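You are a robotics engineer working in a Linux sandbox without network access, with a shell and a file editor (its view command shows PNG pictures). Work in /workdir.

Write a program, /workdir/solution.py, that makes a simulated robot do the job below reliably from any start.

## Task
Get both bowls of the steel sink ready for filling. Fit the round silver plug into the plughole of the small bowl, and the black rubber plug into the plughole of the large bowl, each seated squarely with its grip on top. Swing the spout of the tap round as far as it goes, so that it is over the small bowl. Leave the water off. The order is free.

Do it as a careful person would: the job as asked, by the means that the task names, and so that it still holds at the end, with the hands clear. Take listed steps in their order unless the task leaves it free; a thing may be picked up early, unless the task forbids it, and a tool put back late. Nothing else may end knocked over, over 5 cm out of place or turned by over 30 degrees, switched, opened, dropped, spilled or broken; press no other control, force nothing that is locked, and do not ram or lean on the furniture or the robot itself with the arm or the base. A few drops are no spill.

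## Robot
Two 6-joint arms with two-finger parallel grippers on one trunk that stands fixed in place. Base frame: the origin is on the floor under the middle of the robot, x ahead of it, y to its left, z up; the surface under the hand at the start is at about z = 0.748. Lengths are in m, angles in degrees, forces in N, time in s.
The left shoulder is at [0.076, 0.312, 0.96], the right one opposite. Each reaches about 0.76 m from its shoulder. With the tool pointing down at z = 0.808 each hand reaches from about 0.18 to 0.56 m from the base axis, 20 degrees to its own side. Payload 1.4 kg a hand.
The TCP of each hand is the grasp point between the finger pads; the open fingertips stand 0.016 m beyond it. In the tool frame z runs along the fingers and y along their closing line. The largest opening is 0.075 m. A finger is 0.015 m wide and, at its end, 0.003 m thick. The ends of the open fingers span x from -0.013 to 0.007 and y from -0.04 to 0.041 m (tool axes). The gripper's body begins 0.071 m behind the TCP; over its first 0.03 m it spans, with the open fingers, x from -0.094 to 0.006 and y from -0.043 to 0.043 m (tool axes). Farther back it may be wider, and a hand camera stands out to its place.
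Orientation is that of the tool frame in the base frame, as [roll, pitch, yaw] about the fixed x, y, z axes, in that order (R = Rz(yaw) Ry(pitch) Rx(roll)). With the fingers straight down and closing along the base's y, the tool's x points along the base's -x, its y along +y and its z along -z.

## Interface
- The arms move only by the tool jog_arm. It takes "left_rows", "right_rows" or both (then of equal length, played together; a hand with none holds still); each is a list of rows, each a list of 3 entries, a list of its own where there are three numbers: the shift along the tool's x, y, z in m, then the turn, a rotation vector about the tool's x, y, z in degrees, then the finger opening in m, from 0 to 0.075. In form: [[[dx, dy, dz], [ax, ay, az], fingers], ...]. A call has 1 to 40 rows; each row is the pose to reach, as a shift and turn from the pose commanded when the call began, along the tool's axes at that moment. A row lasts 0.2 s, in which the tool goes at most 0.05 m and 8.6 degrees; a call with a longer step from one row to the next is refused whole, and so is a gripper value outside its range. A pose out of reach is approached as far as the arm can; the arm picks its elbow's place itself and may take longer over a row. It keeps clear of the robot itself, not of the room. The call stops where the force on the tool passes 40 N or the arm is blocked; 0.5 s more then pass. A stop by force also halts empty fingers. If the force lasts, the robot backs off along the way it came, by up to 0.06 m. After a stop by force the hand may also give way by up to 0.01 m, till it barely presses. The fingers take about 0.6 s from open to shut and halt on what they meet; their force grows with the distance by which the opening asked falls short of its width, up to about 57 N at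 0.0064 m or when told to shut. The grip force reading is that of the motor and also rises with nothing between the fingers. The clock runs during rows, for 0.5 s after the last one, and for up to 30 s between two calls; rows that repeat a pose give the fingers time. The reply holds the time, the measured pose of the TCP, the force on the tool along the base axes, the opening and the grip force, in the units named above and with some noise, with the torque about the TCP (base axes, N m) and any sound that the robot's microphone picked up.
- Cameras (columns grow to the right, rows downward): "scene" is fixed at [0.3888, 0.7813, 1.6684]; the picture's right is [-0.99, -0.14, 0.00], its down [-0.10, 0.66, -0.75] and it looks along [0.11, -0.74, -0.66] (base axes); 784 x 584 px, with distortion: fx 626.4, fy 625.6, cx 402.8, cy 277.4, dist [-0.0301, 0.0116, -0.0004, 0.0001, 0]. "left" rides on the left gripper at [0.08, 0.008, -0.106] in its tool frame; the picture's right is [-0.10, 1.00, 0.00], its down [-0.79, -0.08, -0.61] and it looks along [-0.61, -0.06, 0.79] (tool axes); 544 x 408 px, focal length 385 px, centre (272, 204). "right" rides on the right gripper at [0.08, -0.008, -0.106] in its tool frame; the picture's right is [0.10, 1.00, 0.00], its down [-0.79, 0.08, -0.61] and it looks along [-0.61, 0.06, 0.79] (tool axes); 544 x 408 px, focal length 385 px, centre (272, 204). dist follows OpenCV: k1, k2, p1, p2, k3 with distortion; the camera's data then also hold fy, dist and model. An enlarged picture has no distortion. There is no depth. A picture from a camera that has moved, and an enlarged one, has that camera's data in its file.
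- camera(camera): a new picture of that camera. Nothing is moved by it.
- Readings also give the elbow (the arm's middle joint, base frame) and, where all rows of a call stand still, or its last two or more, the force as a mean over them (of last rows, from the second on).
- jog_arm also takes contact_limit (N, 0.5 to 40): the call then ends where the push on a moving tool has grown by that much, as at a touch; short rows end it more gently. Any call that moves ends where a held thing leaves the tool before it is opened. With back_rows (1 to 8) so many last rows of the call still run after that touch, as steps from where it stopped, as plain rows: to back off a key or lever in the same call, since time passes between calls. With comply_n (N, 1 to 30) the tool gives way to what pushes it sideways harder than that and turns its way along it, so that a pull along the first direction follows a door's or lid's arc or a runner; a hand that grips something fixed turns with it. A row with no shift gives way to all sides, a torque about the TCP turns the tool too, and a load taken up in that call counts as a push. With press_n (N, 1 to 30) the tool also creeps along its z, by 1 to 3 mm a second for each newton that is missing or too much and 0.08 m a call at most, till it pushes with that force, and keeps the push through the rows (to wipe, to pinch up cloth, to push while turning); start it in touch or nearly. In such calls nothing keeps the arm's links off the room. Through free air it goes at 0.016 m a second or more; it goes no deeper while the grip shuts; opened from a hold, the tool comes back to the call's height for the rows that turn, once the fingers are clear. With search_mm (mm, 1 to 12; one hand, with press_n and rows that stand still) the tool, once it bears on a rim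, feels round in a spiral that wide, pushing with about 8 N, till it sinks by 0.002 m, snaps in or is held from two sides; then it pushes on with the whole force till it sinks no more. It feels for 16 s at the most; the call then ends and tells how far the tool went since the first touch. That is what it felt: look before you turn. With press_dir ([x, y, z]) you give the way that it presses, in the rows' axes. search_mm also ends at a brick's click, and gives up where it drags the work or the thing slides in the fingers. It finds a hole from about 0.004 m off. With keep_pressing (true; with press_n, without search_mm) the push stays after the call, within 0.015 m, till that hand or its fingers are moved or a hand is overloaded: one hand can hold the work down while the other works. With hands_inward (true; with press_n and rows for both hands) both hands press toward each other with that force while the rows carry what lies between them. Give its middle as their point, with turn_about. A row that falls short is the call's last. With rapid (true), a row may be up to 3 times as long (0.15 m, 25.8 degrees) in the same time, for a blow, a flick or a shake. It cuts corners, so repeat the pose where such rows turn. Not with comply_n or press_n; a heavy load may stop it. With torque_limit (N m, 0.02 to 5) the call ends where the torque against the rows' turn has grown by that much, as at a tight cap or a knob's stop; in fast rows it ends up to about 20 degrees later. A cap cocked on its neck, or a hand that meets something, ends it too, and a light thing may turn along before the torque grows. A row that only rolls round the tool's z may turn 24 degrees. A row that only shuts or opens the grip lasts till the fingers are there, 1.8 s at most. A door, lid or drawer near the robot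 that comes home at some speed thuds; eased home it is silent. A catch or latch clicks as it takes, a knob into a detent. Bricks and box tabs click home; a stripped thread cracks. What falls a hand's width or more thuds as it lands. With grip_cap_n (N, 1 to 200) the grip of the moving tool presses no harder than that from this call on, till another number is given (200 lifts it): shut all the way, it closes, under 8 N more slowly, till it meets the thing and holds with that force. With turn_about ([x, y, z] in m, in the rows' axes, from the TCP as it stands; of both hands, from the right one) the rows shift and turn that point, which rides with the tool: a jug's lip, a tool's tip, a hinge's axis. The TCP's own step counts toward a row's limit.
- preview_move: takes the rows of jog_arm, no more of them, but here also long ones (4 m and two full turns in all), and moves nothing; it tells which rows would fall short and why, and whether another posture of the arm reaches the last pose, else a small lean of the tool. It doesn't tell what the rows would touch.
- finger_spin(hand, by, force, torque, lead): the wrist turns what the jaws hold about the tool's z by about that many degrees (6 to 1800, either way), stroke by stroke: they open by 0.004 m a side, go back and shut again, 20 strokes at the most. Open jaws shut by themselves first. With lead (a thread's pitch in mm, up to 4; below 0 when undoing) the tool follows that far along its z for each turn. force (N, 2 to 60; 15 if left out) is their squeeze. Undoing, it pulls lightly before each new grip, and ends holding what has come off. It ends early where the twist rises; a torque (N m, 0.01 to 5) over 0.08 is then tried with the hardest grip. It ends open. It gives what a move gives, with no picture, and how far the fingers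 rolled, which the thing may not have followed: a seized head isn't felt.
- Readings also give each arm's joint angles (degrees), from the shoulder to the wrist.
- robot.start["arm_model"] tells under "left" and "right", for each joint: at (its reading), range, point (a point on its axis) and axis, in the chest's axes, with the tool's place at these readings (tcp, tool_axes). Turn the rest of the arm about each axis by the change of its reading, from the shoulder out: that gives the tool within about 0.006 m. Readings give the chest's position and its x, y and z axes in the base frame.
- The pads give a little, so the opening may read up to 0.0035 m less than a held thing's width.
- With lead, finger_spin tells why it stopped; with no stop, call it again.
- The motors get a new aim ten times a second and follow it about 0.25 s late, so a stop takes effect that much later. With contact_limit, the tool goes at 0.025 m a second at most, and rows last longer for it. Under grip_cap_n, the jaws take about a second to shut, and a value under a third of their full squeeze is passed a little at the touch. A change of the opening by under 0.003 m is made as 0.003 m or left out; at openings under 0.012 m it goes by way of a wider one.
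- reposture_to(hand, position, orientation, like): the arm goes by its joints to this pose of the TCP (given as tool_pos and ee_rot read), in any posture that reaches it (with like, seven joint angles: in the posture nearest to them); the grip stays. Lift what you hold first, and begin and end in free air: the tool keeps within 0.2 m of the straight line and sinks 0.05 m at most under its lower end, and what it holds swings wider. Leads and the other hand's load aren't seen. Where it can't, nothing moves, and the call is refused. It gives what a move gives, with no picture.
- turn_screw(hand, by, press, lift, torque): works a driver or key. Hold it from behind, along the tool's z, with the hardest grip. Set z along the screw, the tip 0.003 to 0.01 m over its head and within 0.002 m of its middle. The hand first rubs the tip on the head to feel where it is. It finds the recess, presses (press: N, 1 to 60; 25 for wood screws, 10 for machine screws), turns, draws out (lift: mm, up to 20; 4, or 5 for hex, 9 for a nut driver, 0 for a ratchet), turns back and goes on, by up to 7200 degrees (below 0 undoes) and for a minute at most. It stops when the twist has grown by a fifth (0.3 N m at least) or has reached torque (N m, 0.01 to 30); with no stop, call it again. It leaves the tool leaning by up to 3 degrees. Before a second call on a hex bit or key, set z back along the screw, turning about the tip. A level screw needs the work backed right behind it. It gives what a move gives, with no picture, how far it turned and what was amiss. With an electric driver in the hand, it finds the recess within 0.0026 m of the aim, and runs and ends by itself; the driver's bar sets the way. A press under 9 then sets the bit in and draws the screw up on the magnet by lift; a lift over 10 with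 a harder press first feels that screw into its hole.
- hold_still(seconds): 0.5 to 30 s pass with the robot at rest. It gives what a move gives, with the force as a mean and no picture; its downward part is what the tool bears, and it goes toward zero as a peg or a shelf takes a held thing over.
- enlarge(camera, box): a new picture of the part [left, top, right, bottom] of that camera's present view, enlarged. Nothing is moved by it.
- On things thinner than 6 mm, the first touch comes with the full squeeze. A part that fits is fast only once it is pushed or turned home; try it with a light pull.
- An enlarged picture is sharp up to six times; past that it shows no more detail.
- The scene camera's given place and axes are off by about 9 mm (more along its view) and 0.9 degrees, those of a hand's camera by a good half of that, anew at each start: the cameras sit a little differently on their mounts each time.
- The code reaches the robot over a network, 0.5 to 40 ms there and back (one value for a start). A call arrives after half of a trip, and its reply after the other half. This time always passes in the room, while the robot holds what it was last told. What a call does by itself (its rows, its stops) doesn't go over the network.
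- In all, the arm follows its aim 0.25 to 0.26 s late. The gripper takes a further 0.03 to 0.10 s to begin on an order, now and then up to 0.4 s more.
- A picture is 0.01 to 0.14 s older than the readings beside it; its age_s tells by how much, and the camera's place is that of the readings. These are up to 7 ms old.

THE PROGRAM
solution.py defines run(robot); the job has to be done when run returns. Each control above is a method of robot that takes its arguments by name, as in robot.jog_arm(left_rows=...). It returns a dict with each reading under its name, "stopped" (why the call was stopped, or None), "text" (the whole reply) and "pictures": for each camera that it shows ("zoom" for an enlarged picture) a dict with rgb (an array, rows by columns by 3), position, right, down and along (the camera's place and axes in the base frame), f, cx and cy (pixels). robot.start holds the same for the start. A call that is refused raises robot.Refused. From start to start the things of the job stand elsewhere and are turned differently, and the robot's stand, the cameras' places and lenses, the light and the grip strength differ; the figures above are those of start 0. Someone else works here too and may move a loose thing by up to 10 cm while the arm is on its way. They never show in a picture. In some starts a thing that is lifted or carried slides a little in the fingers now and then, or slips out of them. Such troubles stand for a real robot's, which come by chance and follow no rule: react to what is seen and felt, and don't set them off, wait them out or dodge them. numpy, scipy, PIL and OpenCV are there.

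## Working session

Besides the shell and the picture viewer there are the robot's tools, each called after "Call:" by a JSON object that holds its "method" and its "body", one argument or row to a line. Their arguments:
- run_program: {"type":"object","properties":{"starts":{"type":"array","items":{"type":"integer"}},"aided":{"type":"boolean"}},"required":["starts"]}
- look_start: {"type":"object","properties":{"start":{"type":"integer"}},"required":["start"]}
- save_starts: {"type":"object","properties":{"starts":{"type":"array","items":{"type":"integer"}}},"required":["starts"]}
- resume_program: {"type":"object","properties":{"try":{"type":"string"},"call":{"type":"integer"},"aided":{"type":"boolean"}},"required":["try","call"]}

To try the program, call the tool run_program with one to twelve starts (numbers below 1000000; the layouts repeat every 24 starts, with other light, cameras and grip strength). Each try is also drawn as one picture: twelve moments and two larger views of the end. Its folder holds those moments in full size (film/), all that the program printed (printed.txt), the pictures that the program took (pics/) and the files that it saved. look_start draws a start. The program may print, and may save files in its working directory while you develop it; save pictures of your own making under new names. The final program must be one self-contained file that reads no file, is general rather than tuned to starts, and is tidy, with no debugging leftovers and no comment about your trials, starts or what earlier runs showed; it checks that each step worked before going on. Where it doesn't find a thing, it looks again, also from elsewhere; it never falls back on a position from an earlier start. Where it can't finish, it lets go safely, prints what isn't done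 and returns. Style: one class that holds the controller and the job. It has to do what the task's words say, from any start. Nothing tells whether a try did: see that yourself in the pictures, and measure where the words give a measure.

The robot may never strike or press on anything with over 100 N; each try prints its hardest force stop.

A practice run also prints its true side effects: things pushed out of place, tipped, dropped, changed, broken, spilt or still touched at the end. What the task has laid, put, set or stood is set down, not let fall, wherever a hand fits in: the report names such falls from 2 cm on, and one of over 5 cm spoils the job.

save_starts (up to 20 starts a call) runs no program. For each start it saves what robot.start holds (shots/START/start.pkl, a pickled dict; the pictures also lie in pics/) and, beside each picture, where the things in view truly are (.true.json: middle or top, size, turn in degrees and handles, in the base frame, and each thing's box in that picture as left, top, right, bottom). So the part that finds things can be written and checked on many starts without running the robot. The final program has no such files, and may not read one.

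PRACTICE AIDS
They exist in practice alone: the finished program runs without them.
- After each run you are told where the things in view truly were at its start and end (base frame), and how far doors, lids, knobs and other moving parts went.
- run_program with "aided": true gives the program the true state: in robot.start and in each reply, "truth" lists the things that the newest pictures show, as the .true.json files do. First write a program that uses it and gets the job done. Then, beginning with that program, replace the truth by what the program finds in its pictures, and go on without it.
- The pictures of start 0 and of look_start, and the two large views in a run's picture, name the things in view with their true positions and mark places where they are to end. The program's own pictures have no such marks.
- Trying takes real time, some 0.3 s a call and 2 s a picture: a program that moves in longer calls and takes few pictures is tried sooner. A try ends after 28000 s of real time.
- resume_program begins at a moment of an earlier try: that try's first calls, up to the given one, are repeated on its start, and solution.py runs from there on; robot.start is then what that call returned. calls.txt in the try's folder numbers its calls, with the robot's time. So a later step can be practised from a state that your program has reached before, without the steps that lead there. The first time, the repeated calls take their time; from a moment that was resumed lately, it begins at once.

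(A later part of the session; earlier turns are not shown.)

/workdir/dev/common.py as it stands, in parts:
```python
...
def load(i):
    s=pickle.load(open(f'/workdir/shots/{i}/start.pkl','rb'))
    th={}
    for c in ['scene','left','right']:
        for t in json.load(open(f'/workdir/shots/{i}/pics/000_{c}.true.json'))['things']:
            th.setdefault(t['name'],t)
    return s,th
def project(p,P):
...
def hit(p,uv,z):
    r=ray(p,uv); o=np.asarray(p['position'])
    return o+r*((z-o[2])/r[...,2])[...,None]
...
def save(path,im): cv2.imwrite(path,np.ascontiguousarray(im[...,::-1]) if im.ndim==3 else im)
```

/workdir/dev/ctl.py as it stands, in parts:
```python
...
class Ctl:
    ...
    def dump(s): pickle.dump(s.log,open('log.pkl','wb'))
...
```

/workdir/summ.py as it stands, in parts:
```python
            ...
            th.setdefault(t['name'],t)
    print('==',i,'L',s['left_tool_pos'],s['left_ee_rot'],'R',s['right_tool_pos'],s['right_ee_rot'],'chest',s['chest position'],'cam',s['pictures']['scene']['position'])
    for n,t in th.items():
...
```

View /tmp/t.png

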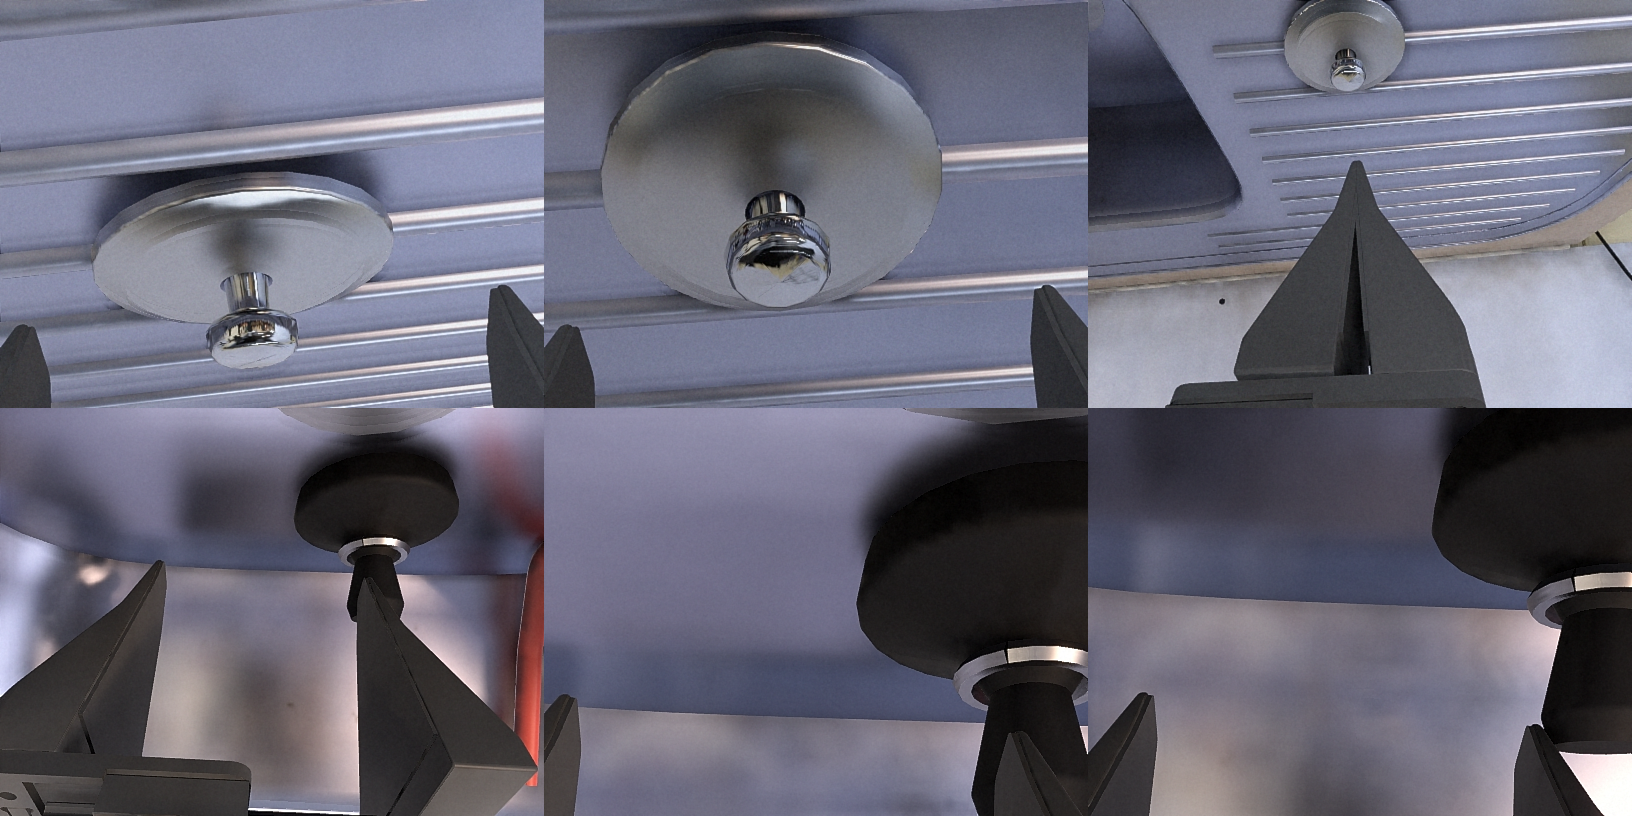

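```bash
cd /workdir/dev; cat > pnp.py <<'E'
from common import *
from scipy.optimize import least_squares
from scipy.spatial.transform import Rotation as Rot
L=pickle.load(open('../runs/005_start0/log.pkl','rb'))
H=np.array([0.585,-0.305,0.748])
for e in L[13:24]:
    p=e['pic']; g=cv2.cvtColor(p['rgb'],cv2.COLOR_RGB2GRAY)
    n,lab,st,cen=cv2.connectedComponentsWithStats((g<110).astype(np.uint8))
    c0=project(p,H)
    d=np.array([cen[k] for k in range(1,n) if 100<st[k,4]<900 and np.linalg.norm(cen[k]-c0)<90])
    if len(d)!=6: print(len(d)); continue
    w=hit(p,d,0.748); a=np.round((np.degrees(np.arctan2(*(w-w.mean(0))[:,1::-1].T))-30)/60)*60+30
    M=0.02*np.stack([np.cos(np.radians(a)),np.sin(np.radians(a)),0*a],1)
    f=lambda x:(project(p,H+x[:3]+Rot.from_rotvec(x[3:]).apply(M))-d).ravel()
    r=least_squares(f,np.zeros(6))
    f2=lambda x:f(np.r_[x[:3],0,0,x[3]])
    r2=least_squares(f2,np.zeros(4))
    print(e['read']['right_tool_pos'],(r.x[:3]*1000).round(1),np.degrees(r.x[3:]).round(1),np.abs(r.fun).max().round(2),'|',(r2.x[:3]*1000).round(1),np.abs(r2.fun).max().round(2), np.sqrt(st[[k for k in range(1,n) if 100<st[k,4]<900],4]/np.pi).round(1)[:2])
E
python pnp.py
python - <<'E'
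import sys; sys.path.insert(0,'/workdir/dev')
from common import *
L=pickle.load(open('/workdir/runs/005_start0/log.pkl','rb'))
L4=pickle.load(open('/workdir/runs/004_start0/log.pkl','rb'))
a=cv2.resize(L[5]['pic']['rgb'][140:390,70:420],None,fx=2.4,fy=2.4,interpolation=cv2.INTER_CUBIC)
b=(255*(L[24]['pic']['rgb'][30:230,270:480]/255.)**0.55).astype(np.uint8); b=cv2.resize(b,None,fx=3,fy=3,interpolation=cv2.INTER_CUBIC)
c=(255*(L4[18]['pic']['rgb'][0:150,190:340]/255.)**0.55).astype(np.uint8); c=cv2.resize(c,None,fx=4,fy=4,interpolation=cv2.INTER_CUBIC)
save('/tmp/t.png',np.hstack([a,b,c]))
E
```

```text
[0.5569, -0.305, 0.8206] [ 0.2 -3.6 -5. ] [-0.4  2.8  2.1] 0.04 | [ 2.3 -3.6 -7.6] 0.76 [8.8 8.8]
[0.5571, -0.2757, 0.8206] [ 1.6 -4.  -4.9] [-0.5  2.8  2.1] 0.04 | [ 3.6 -4.4 -7.2] 0.76 [9.1 9. ]
[0.5579, -0.3047, 0.8208] [ 0.3 -4.2 -5.1] [-0.5  2.6  2. ] 0.05 | [ 2.3 -4.1 -7.5] 0.69 [9.  8.9]
[0.5592, -0.333, 0.8208] [-1.2 -3.3 -4.7] [-0.4  2.7  2.1] 0.05 | [ 0.8 -2.9 -7.1] 0.76 [9.1 9.1]
[0.5594, -0.3047, 0.82] [ 0.  -2.9 -4.3] [-0.5  2.7  2.2] 0.05 | [ 2.  -2.9 -6.7] 0.78 [9.1 9. ]
[0.5357, -0.3042, 0.8082] [ 1.  -1.5 -5.3] [-0.4  2.7  2.2] 0.05 | [ 3.5 -1.4 -7.7] 0.8 [7.9 7.9]
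[0.5601, -0.3047, 0.8252] [-0.4 -2.9 -5. ] [-0.4  2.8  2.3] 0.04 | [ 1.7 -2.8 -7.6] 0.72 [9. 9.]
7
[0.5552, -0.305, 0.8082] [ 0.7 -2.9 -4.4] [-0.4  2.7  2.1] 0.05 | [ 2.8 -2.9 -6.7] 0.81 [9.  8.9]
[0.5596, -0.3054, 0.8008] [ 0.8 -3.6 -4.8] [-0.4  2.8  2.2] 0.09 | [ 2.9 -3.5 -7. ] 0.89 [9.3 9.3]
[0.5503, -0.3053, 0.8031] [ 1.  -3.1 -4.5] [-0.3  2.7  2.2] 0.04 | [ 3.2 -3.1 -6.8] 0.8 [8.7 8.7]
```

View /tmp/t.png

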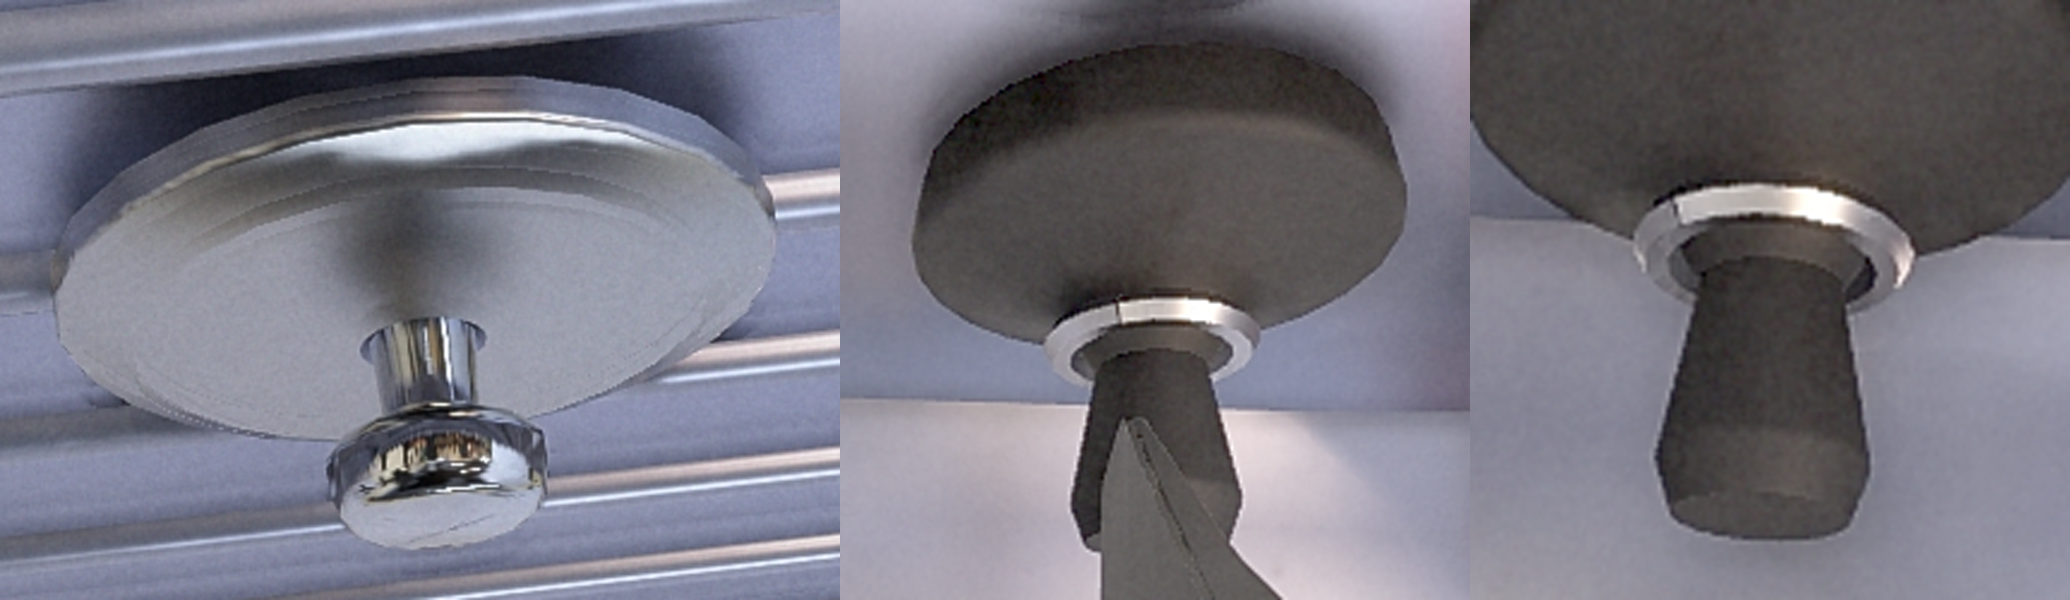

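```bash
cd /workdir/dev; cat > vis.py <<'E'
import cv2
import numpy as np
from scipy.spatial.transform import Rotation

UP = np.array([0.0, 0.0, 1.0])


def turn(rotvec):
    return cv2.Rodrigues(np.asarray(rotvec, float))[0]


def unit(v):
    return v / np.maximum(np.linalg.norm(v, axis=-1, keepdims=True), 1e-12)


def make_view(pic):
    """A picture with its camera model; "axes" has right, down and along as columns."""
    u, _, vt = np.linalg.svd(np.column_stack([pic["right"], pic["down"], pic["along"]]))
    rgb = np.asarray(pic["rgb"])
    return {"origin": np.array(pic["position"], float), "axes": u @ vt,
            "f": np.array([pic["f"], pic.get("fy", pic["f"])]),
            "c": np.array([pic["cx"], pic["cy"]]) - 0.5,
            "k": np.array(pic.get("dist", np.zeros(5)), float)[:2],
            "rgb": rgb, "log": np.log(rgb.astype(np.float32) + 10.0),
            "free": np.ones(rgb.shape[:2], np.uint8), "slopes": {}}


def project(view, points):
    local = (points - view["origin"]) @ view["axes"]
    xy = local[..., :2] / np.maximum(local[..., 2:], 1e-3)
    r2 = np.minimum((xy * xy).sum(-1, keepdims=True), 1.0)
    return xy * (1 + view["k"][0] * r2 + view["k"][1] * r2 * r2) * view["f"] + view["c"]


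def sample(image, uv):
    """Values of an image at pixel positions of any shape; zero outside it."""
    flat = np.clip(uv.reshape(-1, 2), -9, 9999).astype(np.float32)
    grid = np.resize(flat, (len(flat) // 1024 + 1, 1024, 2))
    out = cv2.remap(image, grid, None, cv2.INTER_LINEAR)
    return out.reshape((-1,) + image.shape[2:])[:len(flat)].reshape(uv.shape[:-1] + image.shape[2:])


def slopes(view, blur):
    """Brightness gradient and colour structure tensor: gx, gy, xx - yy, 2 xy, xx + yy, usable."""
    blur = round(max(blur, 0.8), 1)
    if blur not in view["slopes"]:
        smooth = cv2.GaussianBlur(view["log"], (0, 0), blur)
        grey = smooth.mean(2, keepdims=True)
        smooth = grey + 1.5 * (smooth - grey)
        gx, gy = (cv2.Sobel(smooth, cv2.CV_32F, a, 1 - a, scale=blur / 8) for a in (1, 0))
        usable = cv2.erode(view["free"], np.ones((int(2 * blur) * 2 + 1,) * 2, np.uint8), borderValue=0)
        layers = [gx, gy, gx * gx - gy * gy, 2 * gx * gy, gx * gx + gy * gy]
        view["slopes"][blur] = np.dstack([a.mean(2) * usable for a in layers] + [usable.astype(np.float32)])
    return view["slopes"][blur]


def normals_of(view, points, tangents):
    uv = project(view, points)
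    along = unit(project(view, points + 1e-4 * tangents) - uv)
    return uv, np.stack([along[..., 1], -along[..., 0]], -1)


def agreement(field, uv, normals, dark):
    """How well an edge runs through each outline point (-1 to 1), and whether the point is in sight."""
    s = np.concatenate([sample(np.ascontiguousarray(field[..., a:a + 3]), uv) for a in (0, 3)], -1)
    nx, ny = normals[..., 0], normals[..., 1]
    level = s[..., 4] + 0.012 ** 2
    aligned = (s[..., 2] * (nx * nx - ny * ny) + s[..., 3] * 2 * nx * ny) / level
    outward = (s[..., 0] * nx + s[..., 1] * ny) / np.sqrt(level)
    return np.where(dark, outward * np.abs(outward) ** 2, aligned), s[..., 5]


def fit_outline(view, outline, move, spread, reaches):
    """Pulls a model's outline onto the picture's edges.

    outline(x) gives the model's points, tangents and dark-inside flags, move(x, points) places them,
    and spread holds the prior deviations of the parameters x about zero."""
    x = np.zeros(len(spread))
    for reach in reaches:
        points, tangents, dark = outline(x)
        placed = move(x, points)
        uv, normals = normals_of(view, placed, move(x, points + tangents) - placed)
        steps = np.linspace(-2.5, 2.5, 21) * max(reach, 1.0)
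        field = slopes(view, 0.8 if reach < 2.5 else 1.5)
        at = uv[:, None] + steps[:, None] * normals[:, None]
        match, seen = agreement(field, at, normals[:, None], dark[:, None])
        strength = sample(np.ascontiguousarray(field[..., 4]), at) ** 0.2 * np.maximum(match, 0)
        peak = np.zeros_like(strength)
        mid = strength[:, 1:-1]
        peak[:, 1:-1] = mid * (mid >= strength[:, :-2]) * (mid > strength[:, 2:])
        best = np.clip((peak * np.exp(-0.5 * (steps / reach) ** 2)).argmax(1), 1, len(steps) - 2)
        rows = np.arange(len(uv))
        a, b, c = (strength[rows, best + d] for d in (-1, 0, 1))
        target = steps[best] + (steps[1] - steps[0]) * np.clip(0.5 * (c - a) / (2 * b - a - c + 1e-9), -0.5, 0.5)
        trust = (peak[rows, best] > 0) * np.maximum(match[rows, best], 0) ** 2 * (seen.min(1) > 0.99)
        jac = np.stack([((project(view, move(x + 1e-5 * e, points)) - uv) * normals).sum(1) / 1e-5
                        for e in np.eye(len(x))], 1)
        step = np.zeros_like(x)
        for _ in range(4):
            weight = trust / (1 + ((target - jac @ step) / (0.7 * reach)) ** 2) / (2 * reach) ** 2
            step = np.linalg.solve(jac.T @ (jac * weight[:, None]) + np.diag(spread ** -2.0),
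                                   jac.T @ (weight * target) - x / spread ** 2)
        x = x + step
    points, tangents, dark = outline(x)
    placed = move(x, points)
    uv, normals = normals_of(view, placed, move(x, points + tangents) - placed)
    match, seen = agreement(slopes(view, 1.0), uv, normals, dark)
    return x, match.sum() / max(seen.sum(), 1.0), seen.mean()


def along_path(corners, step, closed=False):
    """Evenly spaced points and unit tangents along a polyline."""
    corners = np.vstack([corners, corners[:1]]) if closed else np.asarray(corners, float)
    run = np.r_[0, np.cumsum(np.linalg.norm(np.diff(corners, axis=0), axis=1))]
    at = np.arange(step / 2, run[-1], step)
    leg = np.searchsorted(run, at) - 1
    tangents = unit(corners[leg + 1] - corners[leg])
    return corners[leg] + tangents * (at - run[leg])[:, None], tangents


def rounded_box(x0, x1, y0, y1, radius, z):
    arcs = []
    for quarter, (x, y) in enumerate([(x1 - radius, y1 - radius), (x0 + radius, y1 - radius),
                                      (x0 + radius, y0 + radius), (x1 - radius, y0 + radius)]):
        a = (quarter + np.linspace(0, 1, 9)) * np.pi / 2
        arcs.append(np.column_stack([x + radius * np.cos(a), y + radius * np.sin(a), np.full(9, z)]))
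    return np.vstack(arcs)


def ring(radius, z, count=32):
    a = np.arange(count) * 2 * np.pi / count
    return np.column_stack([radius * np.cos(a), radius * np.sin(a), np.full(count, z)])


def silhouette(view, parts, place, step):
    """Outline of a union of convex parts (point sets in the model's frame), as model points and tangents."""
    hulls = []
    for part in parts:
        uv = project(view, place(part)).astype(np.float32)
        order = cv2.convexHull(uv, returnPoints=False)[:, 0]
        hulls.append((part[order], uv[order]))
    points, tangents = [], []
    for i, (corners, _) in enumerate(hulls):
        p, t = along_path(corners, step, closed=True)
        uv = project(view, place(p))
        keep = np.ones(len(p), bool)
        for _, other in hulls[:i] + hulls[i + 1:]:
            side, rel = np.roll(other, -1, 0) - other, uv[:, None] - other
            keep &= (side[:, 0] * rel[..., 1] - side[:, 1] * rel[..., 0]).min(1) < 0
        points.append(p[keep])
        tangents.append(t[keep])
    return np.vstack(points), np.vstack(tangents)
E
cat > sinkfit.py <<'E'
from common import load, save, grid
from vis import *
import pickle
RIM=0.155
def sink_edges():
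    paths=[along_path(rounded_box(-.19,.19,-.205,.205,.09,RIM),.01,True),along_path(rounded_box(-.19,.13,.245,.535,.07,RIM),.01,True),
           along_path(rounded_box(-.222,.285,-.25,.93,.09,RIM),.015,True)]
    for k in range(11):
        paths.append(along_path([[-.17+.0375*k,.57,RIM],[-.17+.0375*k,.87,RIM]],.04))
    return np.vstack([p for p,t in paths]),np.vstack([t for p,t in paths])
def rect(view,org,z,xr,yr,res,img=None):
    xs=np.arange(xr[1],xr[0],-res); ys=np.arange(yr[1],yr[0],-res)
    X,Y=np.meshgrid(xs,ys,indexing='ij')
    return sample(view['rgb'] if img is None else img,project(view,np.stack([X+org[0],Y+org[1],np.full_like(X,z)],-1)))
if __name__=='__main__':
    P,T=sink_edges(); out={}
    for i in range(24):
        s,th=load(i); v=make_view(s['pictures']['scene']); o=np.array(th['large bowl plughole']['top'])
        g=np.stack(np.meshgrid(np.arange(.45,.8,.006),np.arange(-.6,.05,.006),[.748],indexing='ij'),-1).reshape(-1,3)
        uv,n=normals_of(v,g[:,None]+P,T)
        m,seen=agreement(slopes(v,2.0),uv,n,False)
        sc=m.sum(1)/len(P); b=g[sc.argmax()]
        far=np.linalg.norm(g-b,axis=1)>0.025
        c=v['origin']
        mv=lambda x,p:(p+b-c)@turn(x[3:]).T+c+x[:3]
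        x,q,seen=fit_outline(v,lambda x:(P,T,np.zeros(len(P),bool)),mv,np.array([.02,.02,.01,.015,.015,.02]),[5,5,4,4,3,3,2,2,1.5,1.5])
        print(i,((b-o)*1000).round(0),sc.max().round(2),sc[far].max().round(2),((mv(x,np.zeros(3))-o)*1000).round(0),np.degrees(x[3:]).round(1),round(q,2),seen.round(2))
        R=turn(x[3:]); out[i]=(R.T@(-x[:3])+c-b,R.T@v['axes'])
    pickle.dump(out,open('cams.pkl','wb'))
    xr=(-0.27,0.38); yr=(-0.35,1.05); res=0.001; ims=[]
    for z in [RIM,0]:
        A=[]
        for i in range(24):
            s,th=load(i); v=make_view(s['pictures']['scene']); v['origin'],v['axes']=out[i]
            A.append(rect(v,[0,0],z,xr,yr,res))
        ims.append(grid(np.median(A,0).astype(np.uint8),xr,yr,res))
    for p in P: cv2.circle(ims[0],(int((yr[1]-p[1])/res),int((xr[1]-p[0])/res)),1,(255,0,0),-1)
    save('/tmp/t.png',np.vstack(ims))
E
time python sinkfit.py
```

```text
0 [-21.  29.   0.] 0.54 0.47 [-25.  23. -11.] [ 0.3 -0.2 -1.3] 0.74 0.85
1 [-3. 11.  0.] 0.59 0.5 [-3. 19. 13.] [-0.6  0.3  0.3] 0.76 0.83
2 [-9. 35.  0.] 0.67 0.49 [-6. 38. -4.] [0.2 0.3 0.1] 0.61 1.0
3 [ 1. 11.  0.] 0.71 0.59 [0. 7. 4.] [ 0.2  0.8 -0. ] 0.79 0.91
4 [ 25. -15.   0.] 0.77 0.67 [ 23. -12.  -2.] [-0.4 -0.4 -0.3] 0.84 0.94
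5 [15.  7.  0.] 0.67 0.54 [12.  8.  3.] [ 0.2 -0.2 -0.1] 0.77 0.85
6 [-3.  9.  0.] 0.62 0.49 [0. 5. 5.] [-0.1 -0.5 -0.5] 0.59 1.0
7 [-3. -7.  0.] 0.63 0.52 [ -2. -15.  -1.] [-1.   0.2  0.2] 0.73 0.84
8 [-27.   9.   0.] 0.79 0.63 [-27.  18.   5.] [ 0.  -0.5 -0.4] 0.73 1.0
9 [-3. 31.  0.] 0.65 0.51 [-2. 31. -8.] [ 0.4 -0.5 -0. ] 0.72 0.84
10 [ 7. 21.  0.] 0.66 0.51 [ 8. 29. 13.] [-0.3  0.1  0.1] 0.79 0.81
11 [-17.  19.   0.] 0.71 0.56 [-13.  21.  -7.] [ 0.  -0.6  0.1] 0.79 0.83
12 [-11.  -7.   0.] 0.69 0.56 [-5.  2.  4.] [-0.3 -0.2  0.3] 0.73 0.88
13 [7. 5. 0.] 0.78 0.68 [ 7. -1. 11.] [ 0.4 -0.2 -0.5] 0.85 0.96
14 [15.  3.  0.] 0.6 0.53 [8. 5. 8.] [ 0.1 -0.4 -0.6] 0.55 1.0
15 [9. 5. 0.] 0.55 0.48 [ 6. 15. 10.] [-0.4 -0.4 -0.6] 0.71 0.79
16 [ 3. 11.  0.] 0.63 0.52 [ 3. 20. -2.] [ 0.2 -1.  -0.6] 0.72 0.85
17 [ 15. -15.   0.] 0.73 0.65 [  9. -11. -14.] [-0.5 -0.4  0.1] 0.86 0.86
18 [3. 5. 0.] 0.7 0.57 [ 9.  8. -9.] [0.1 0.1 0.5] 0.72 0.88
19 [-3. 29.  0.] 0.65 0.53 [-9. 40. 13.] [-0.1 -0.3 -0.4] 0.74 0.86
20 [-15.  11.   0.] 0.67 0.52 [-14.  13.   3.] [-0.5  0.4  0.1] 0.65 0.97
21 [ -3. -13.   0.] 0.6 0.55 [ -5. -12.  12.] [-0.5 -0.2  0.2] 0.55 1.0
22 [ 1. -1.  0.] 0.69 0.57 [ 6.  2. 13.] [-0.6 -0.3  0.6] 0.7 1.0
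23 [-3. 25.  0.] 0.66 0.54 [-3. 19. 13.] [ 0.3 -0.4 -0.2] 0.79 0.92
real	0m36.090s
user	0m29.733s
sys	0m5.260s
```

View /tmp/t.png

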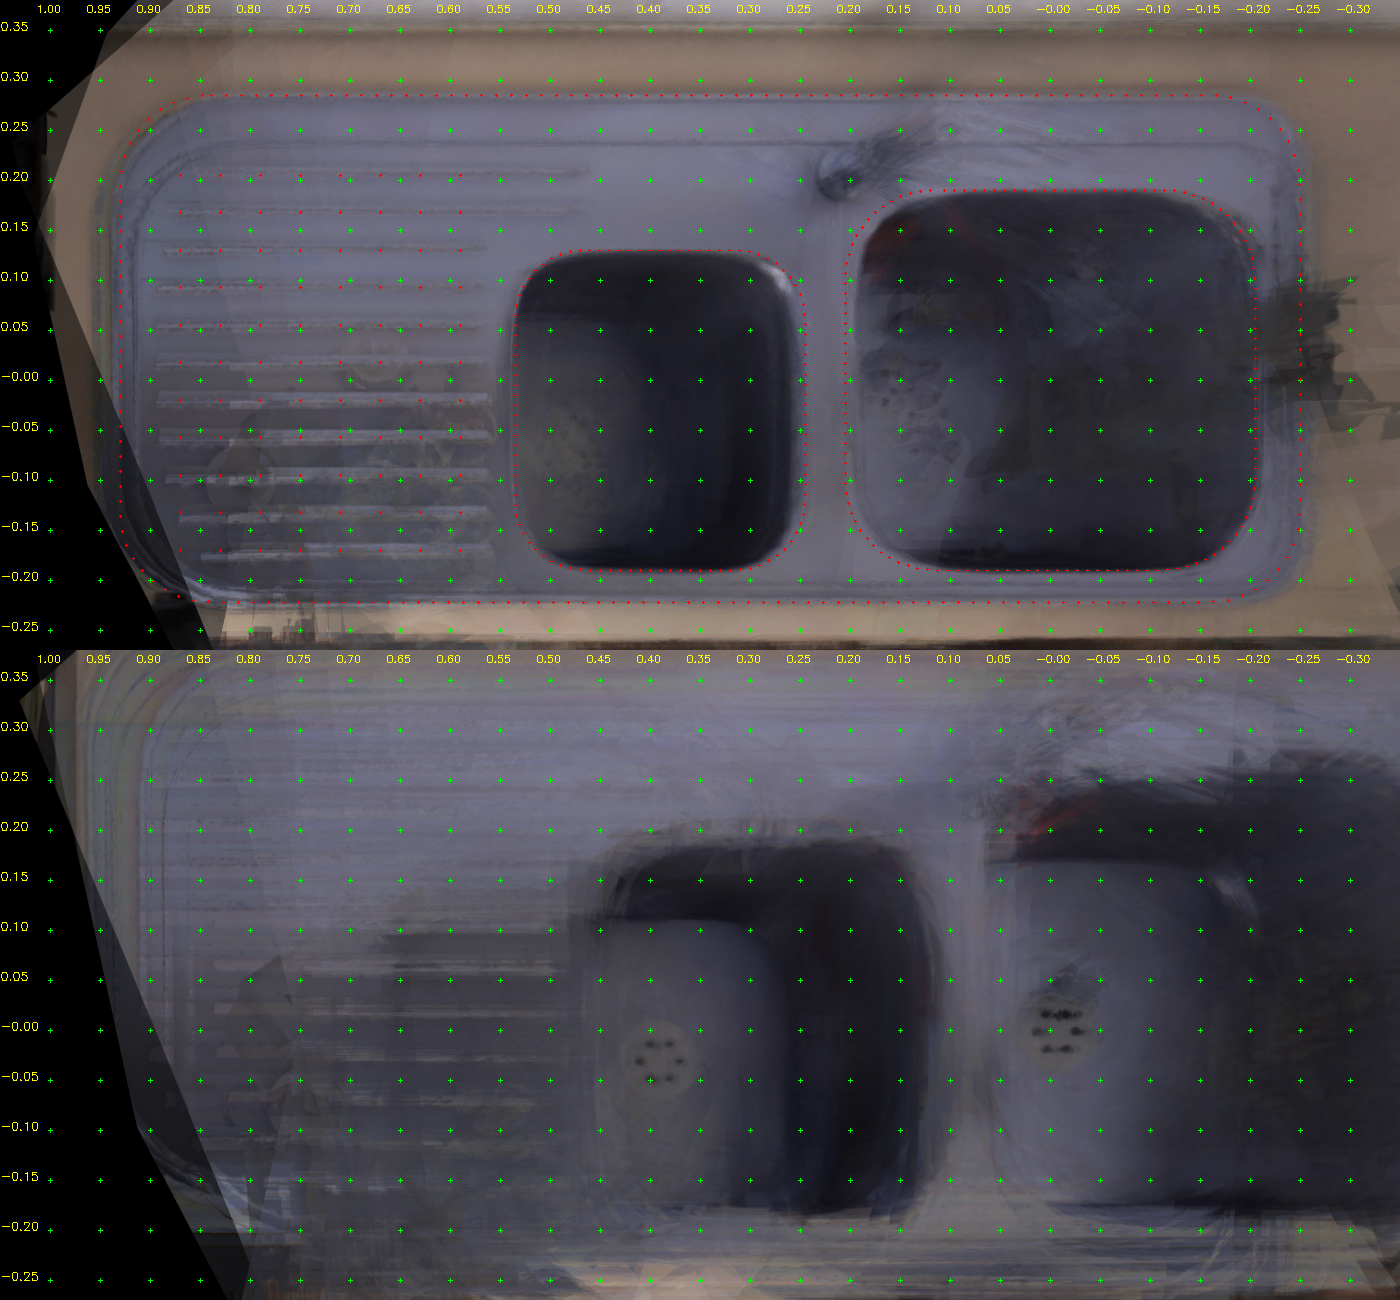

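```bash
cd /workdir/dev; cat > sinkfit2.py <<'E'
from sinkfit import *
cams=pickle.load(open('cams.pkl','rb'))
def circ(c,r,z,n): return along_path(ring(r,z)+[c[0],c[1],0],2*np.pi*r/n,True)
def dots(c): return [circ(np.array(c)+.02*np.array([np.cos(a),np.sin(a)]),.0045,0,8) for a in np.radians(np.arange(30,390,60))]
out={}
for i in range(24):
    s,th=load(i); v=make_view(s['pictures']['scene']); o=np.array(th['large bowl plughole']['top'])
    v['origin'],v['axes']=cams[i]; v['origin']=v['origin']+[0,.012,0]
    D=dots([0,0])+dots([-.03,.405])
    A=[circ(np.array(th['plug']['centre'])-o,.034,.158+.003,60)]
    B=np.array(th['large bowl plug']['centre'])-o; B[2]=0
    K=[silhouette(v,[np.vstack([ring(.033,0),ring(.0355,.012),ring(.012,.022)])+B,np.vstack([ring(.008,.026),ring(.011,.048),ring(.009,.056)])+B],lambda p:p,.005)]
    Lns=[along_path([[x,-.15,z],[x,.8,z]],.03) for x,z in[(.28,RIM),(.236,RIM),(-.222,RIM)]]
    Bw=[along_path(rounded_box(-.19,.19,-.2,.2,.09,RIM),.03,True),along_path(rounded_box(-.19,.13,.26,.55,.07,RIM),.03,True)]
    al=D+K+A+Lns+Bw
    P=np.vstack([p for p,t in al]); T=np.vstack([t for p,t in al]); nd=sum(len(p) for p,t in D); nk=len(K[0][0])
    dark=np.arange(len(P))<nd+nk
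    T[:nd]*=-1
    c=v['origin']; mv=lambda x,p:(p-c)@turn(x[3:]).T+c+x[:3]
    x,q,seen=fit_outline(v,lambda x:(P,T,dark),mv,np.array([.02,.02,.02,.015,.015,.02]),[4,4,3,3,2,2,1.5,1.5,1,1,1])
    R=turn(x[3:]); out[i]=(R.T@(-x[:3])+c,R.T@v['axes'])
    v['origin'],v['axes']=out[i]
    uv,n=normals_of(v,P,T); m,_=agreement(slopes(v,1),uv,n,dark)
    print(i,m[:48].mean().round(2),m[48:96].mean().round(2),m[nd:nd+nk].mean().round(2),m[nd+nk:nd+nk+60].mean().round(2),((out[i][0]+o-s['pictures']['scene']['position'])*1000).round(0))
pickle.dump(out,open('cams2.pkl','wb'))
xr=(-0.27,0.38); yr=(-0.3,1.02); res=0.0007; ims=[]
for z,sel in [(RIM,[0,1,2,6,7,8,9,10,11,12,14,15,16,18,19,20,21,22]),(RIM,[3,4,5,13,17,23])]:
    A=[]
    for i in sel:
        s,th=load(i); v=make_view(s['pictures']['scene']); v['origin'],v['axes']=out[i]
        a=rect(v,[0,0],z,xr,yr,res).astype(np.float32); a[a.sum(2)==0]=np.nan; A.append(a)
    ims.append(grid((255*(np.nan_to_num(np.nanmean(A,0))/255)**.7).astype(np.uint8),xr,yr,res)[80:-30])
save('/tmp/t.png',np.vstack(ims))
E
python sinkfit2.py 2>/dev/null
```

```text
0 0.75 0.9 0.9 0.89 [-4.  3.  9.]
1 0.82 0.92 0.94 0.95 [-3. -5. -1.]
2 0.08 0.21 0.92 0.61 [ -6. -15.  -3.]
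3 0.91 0.37 0.87 0.4 [-16.   3. -13.]
4 0.89 0.54 0.93 0.21 [-17.   6.  -2.]
5 0.63 0.88 0.54 0.56 [-10.   2. -10.]
6 0.55 0.87 0.91 0.71 [ 0. -0.  1.]
7 0.81 0.91 0.91 0.9 [ 9. 20. 16.]
8 0.42 0.78 0.76 0.86 [13.  1.  3.]
9 0.84 0.91 0.93 0.93 [ 4. -3.  7.]
10 0.32 0.9 0.89 0.89 [ -4.  -7. -12.]
11 0.76 0.26 0.65 0.72 [11. -3. 15.]
12 0.67 0.91 0.79 0.87 [0. 8. 9.]
13 0.87 0.84 0.92 0.42 [-15.  11.  -3.]
14 0.08 0.65 0.93 0.5 [-17. -19.  -8.]
15 0.86 0.93 0.86 0.91 [ -7.   1. -16.]
16 0.15 0.9 0.93 0.92 [3. 2. 8.]
17 0.87 0.87 0.93 0.44 [-7. 15. 18.]
18 0.09 0.39 0.74 0.61 [-3. 11. 14.]
19 0.85 0.91 0.93 0.92 [  3. -10. -19.]
20 0.77 0.9 0.93 0.55 [ 5. -5.  6.]
21 0.08 0.87 0.91 0.78 [14. -1. -1.]
22 0.36 0.79 0.89 0.83 [-1.  8. 17.]
23 0.68 0.85 0.87 0.52 [  8.   6. -14.]
```

View /tmp/t.png

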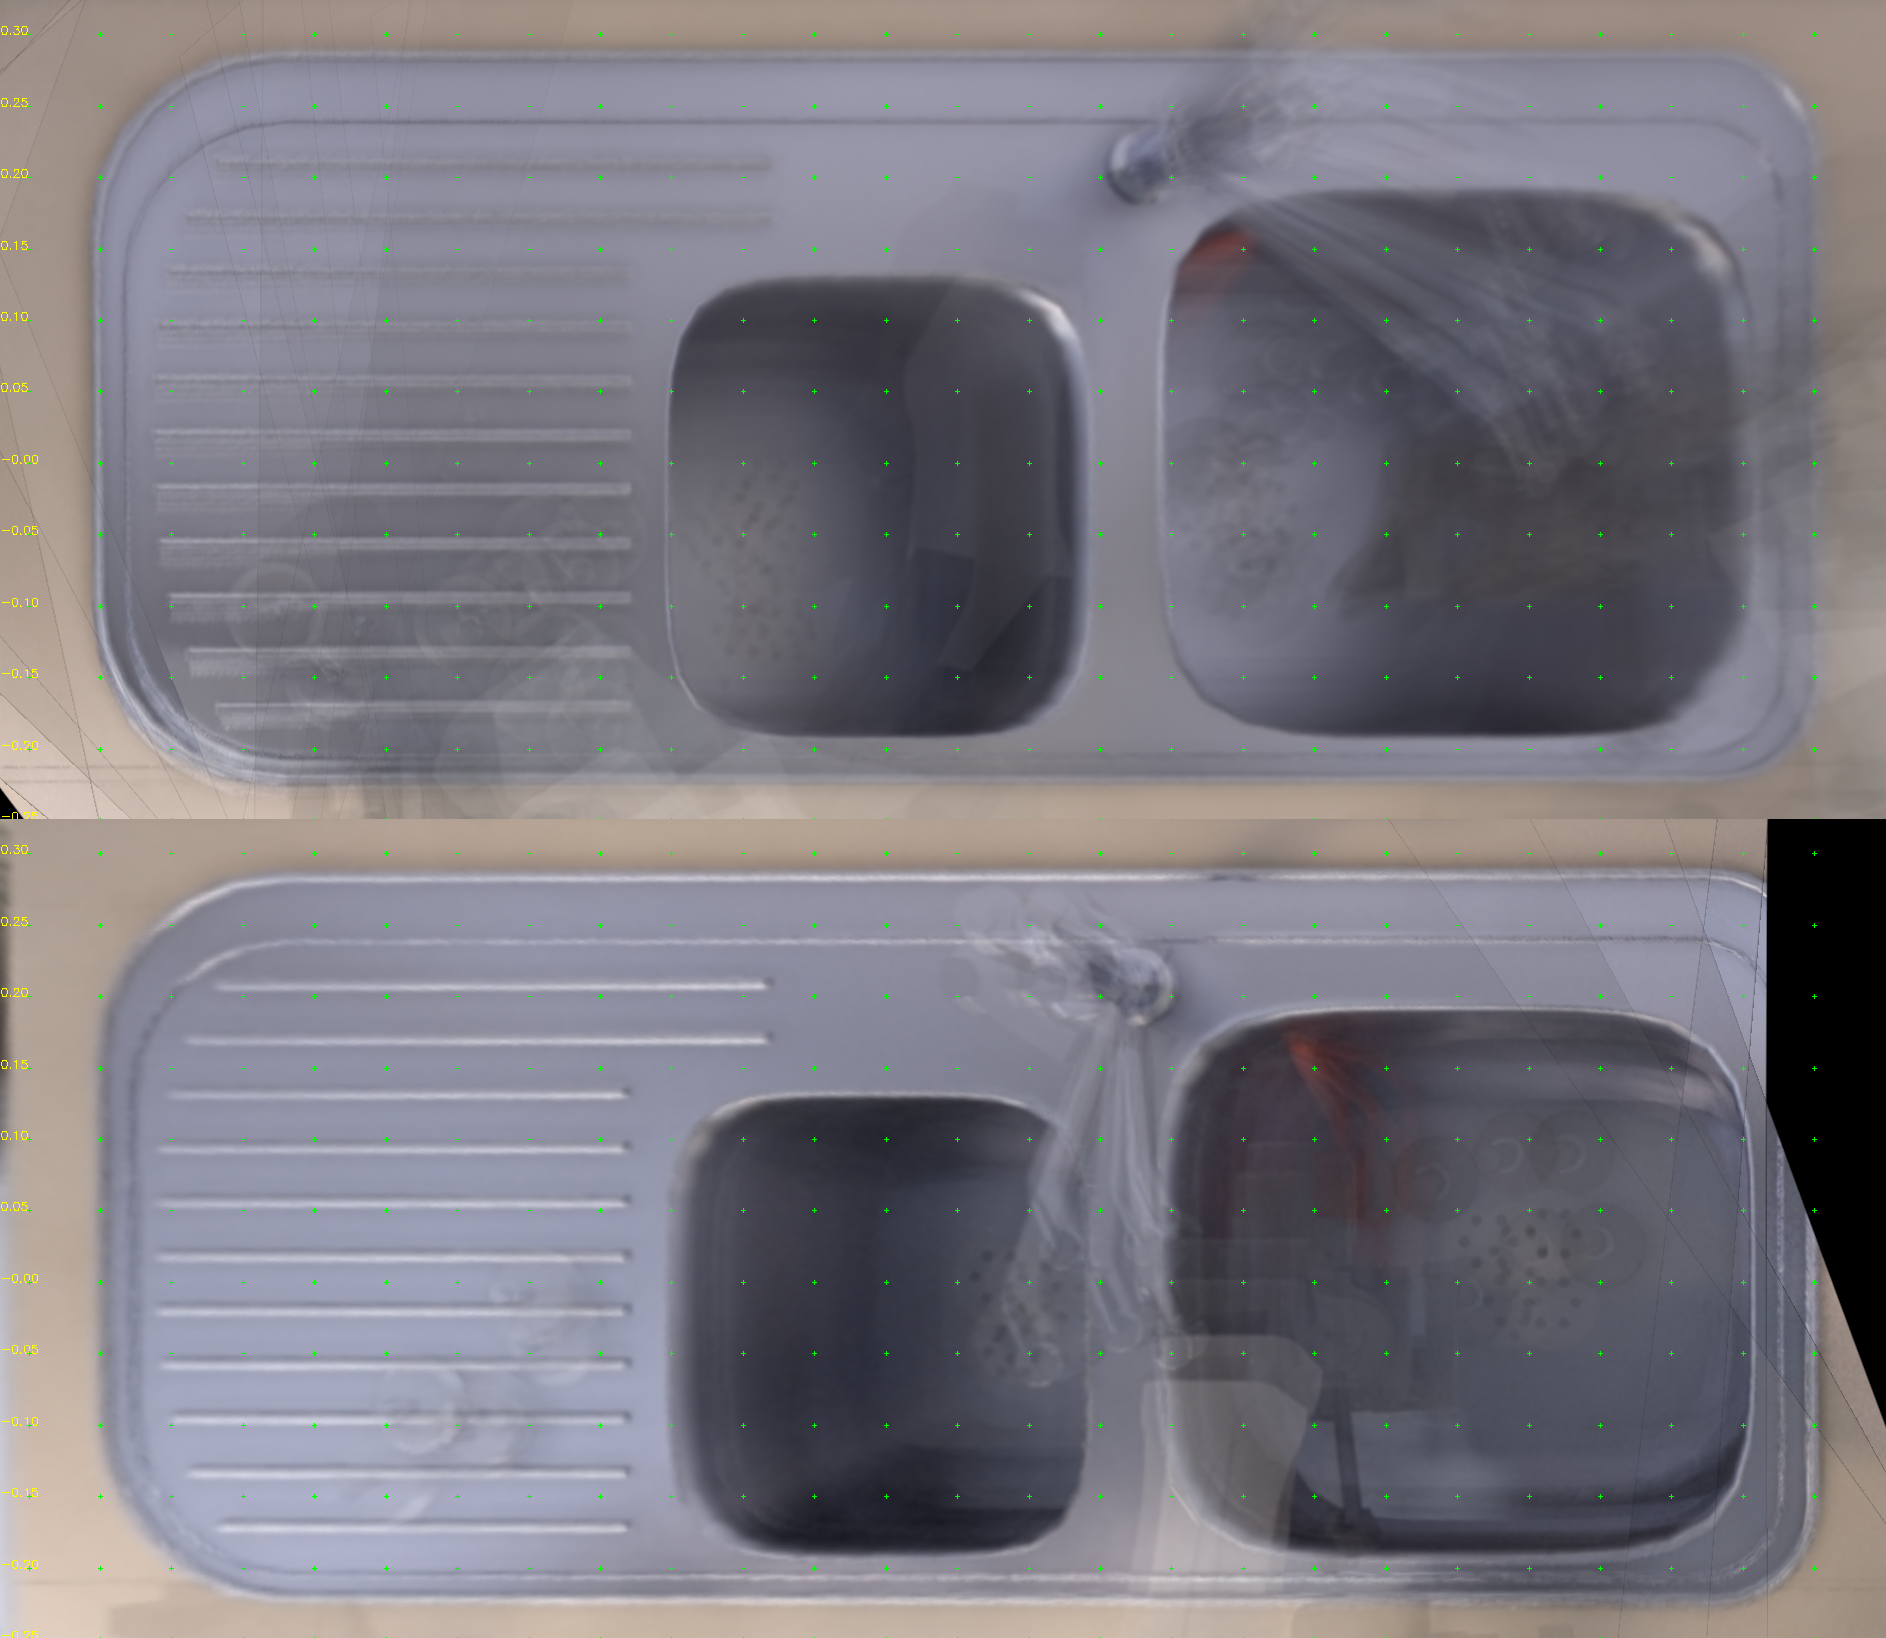

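```bash
cd /workdir/dev; cat > tapm.py <<'E'
from sinkfit import *
from PIL import Image
import json
cams=pickle.load(open('cams2.pkl','rb'))
def plane(v,o,ex,ez,ar,zr,res):
    A,Z=np.meshgrid(np.arange(ar[0],ar[1],res),np.arange(zr[1],zr[0],-res))
    im=sample(v['rgb'],project(v,o+A[...,None]*ex+Z[...,None]*ez)).copy()
    im=(255*(im/255)**.7).astype(np.uint8)
    for a in np.arange(np.ceil(ar[0]/.02)*.02,ar[1],.02):
        cv2.putText(im,f'{a*100:.0f}',(int((a-ar[0])/res)-8,12),0,.4,(255,255,0))
        for z in np.arange(np.ceil(zr[0]/.02)*.02,zr[1],.02):
            cv2.drawMarker(im,(int((a-ar[0])/res),int((zr[1]-z)/res)),(0,255,0),cv2.MARKER_CROSS,5)
            cv2.putText(im,f'{z*100:.0f}',(0,int((zr[1]-z)/res)+4),0,.4,(255,255,0))
    return im
L=pickle.load(open('../runs/005_start0/log.pkl','rb'))
a=np.radians(204.1); ex=np.array([np.cos(a),np.sin(a),0]); o=np.array([.207,.22,.155])
v=make_view(L[0]['pic']); v['origin'],v['axes']=cams[0]
ims=[plane(v,o,ex,UP,(-.04,.3),(-.02,.22),.0005)]
for i in [17]:
    s,th=load(i); v=make_view(s['pictures']['scene']); v['origin'],v['axes']=cams[i]
    ims.append(plane(v,o,ex,UP,(-.04,.3),(-.02,.22),.0005))
p=json.load(open('../runs/003_start0/pics/001_zoom.json')); p['rgb']=np.array(Image.open('../runs/003_start0/pics/001_zoom.png').convert('RGB'))
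v=make_view(p); v['origin'],v['axes']=cams[0]
g=plane(v,np.array([0.4979-.585,-0.3026+.305,0.8781-.748]),np.array([-1.,0,0]),UP,(-.18,.16),(-.04,.32),.0005)
s,th=load(22); v=make_view(s['pictures']['scene']); v['origin'],v['axes']=cams[22]
s,th=load(3); v=make_view(s['pictures']['scene']); v['origin'],v['axes']=cams[3]
g2=plane(v,np.array(s['left_tool_pos'])-th['large bowl plughole']['top'],np.array([-1.,0,0]),UP,(-.18,.16),(-.04,.32),.0005)
save('/tmp/t.png',np.vstack([np.hstack(ims),np.hstack([g,g2])]))
E
python tapm.py
```

```text
(no output)
```

View /tmp/t.png

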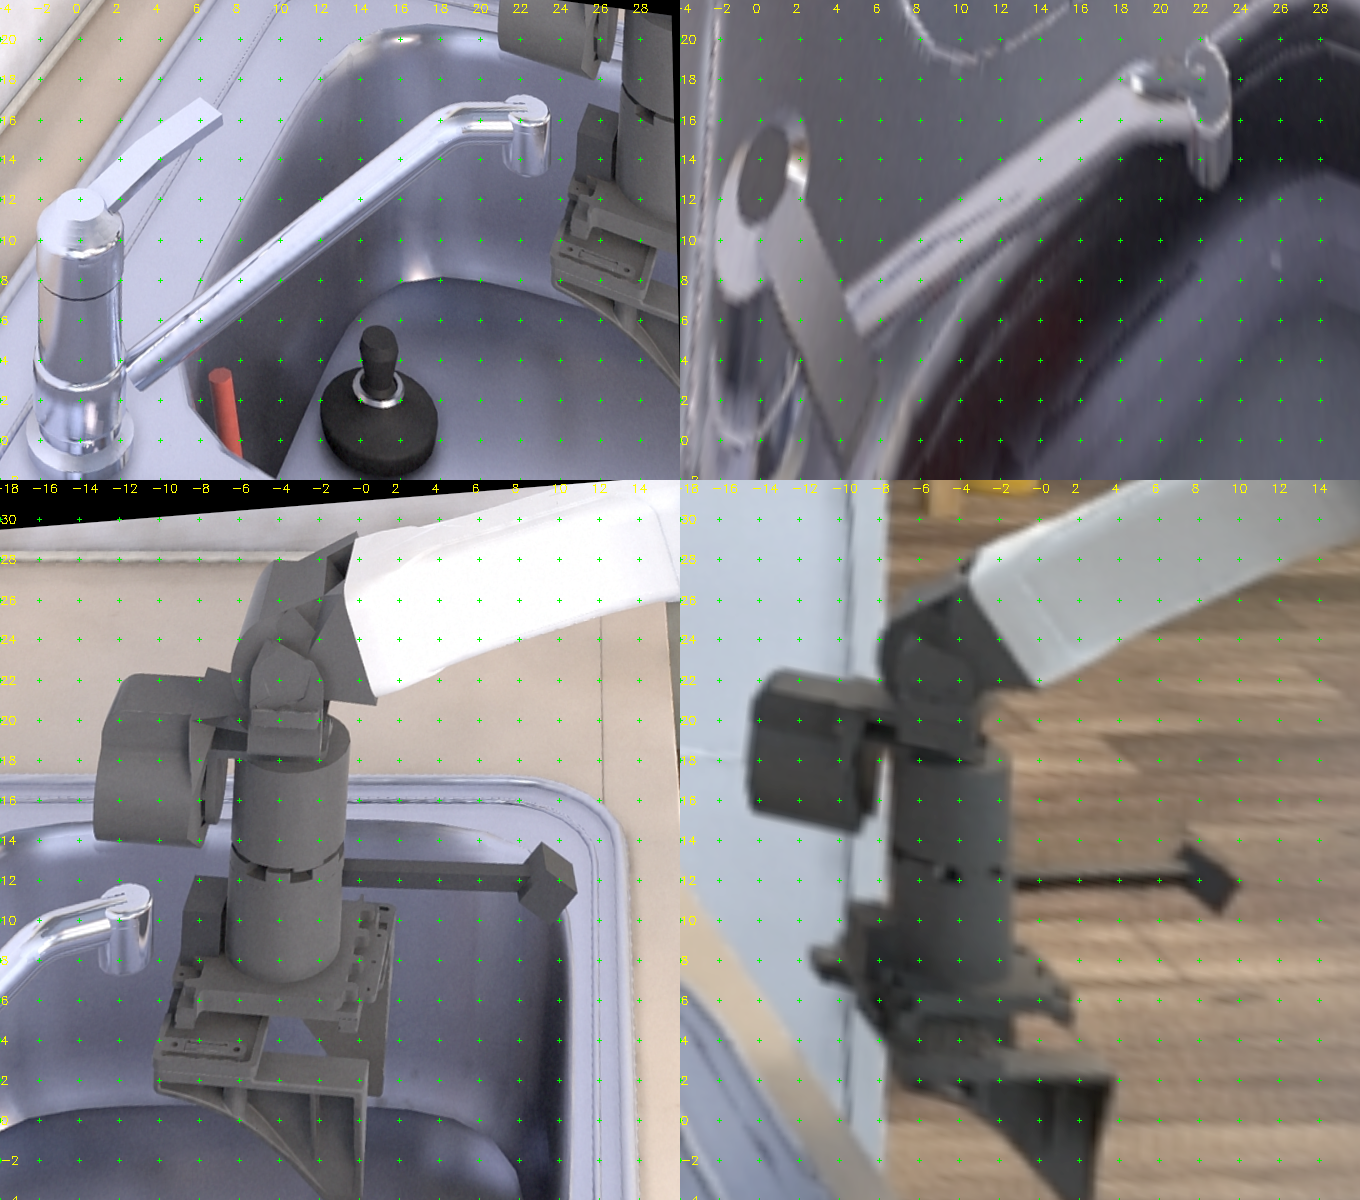

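```bash
cd /workdir/dev; python - <<'E'
from common import *
L=pickle.load(open('../runs/005_start0/log.pkl','rb'))
im=L[1]['pic']['rgb'] if 0 else L[3]['pic']['rgb']
im=(255*(im/255.)**0.6).astype(np.uint8)[130:]
im=cv2.resize(im,None,fx=3,fy=3,interpolation=cv2.INTER_CUBIC)
for u in range(0,544,20):
    cv2.putText(im,str(u),(u*3-8,12),0,.4,(255,255,0))
    for v in range(140,408,20):
        cv2.drawMarker(im,(u*3+1,(v-130)*3+1),(0,255,0),cv2.MARKER_CROSS,5); cv2.putText(im,str(v),(0,(v-130)*3+4),0,.4,(255,255,0))
save('/tmp/t.png',im)
ims=[cv2.resize(load(i)[0]['pictures'][c]['rgb'],(272,204),interpolation=cv2.INTER_AREA) for i in [1,3,6,8,11,14,17,20] for c in ['left','right']]
save('/tmp/u.png',np.vstack([np.hstack(ims[k*4:k*4+4]) for k in range(4)]))
E
```

```text
(no output)
```

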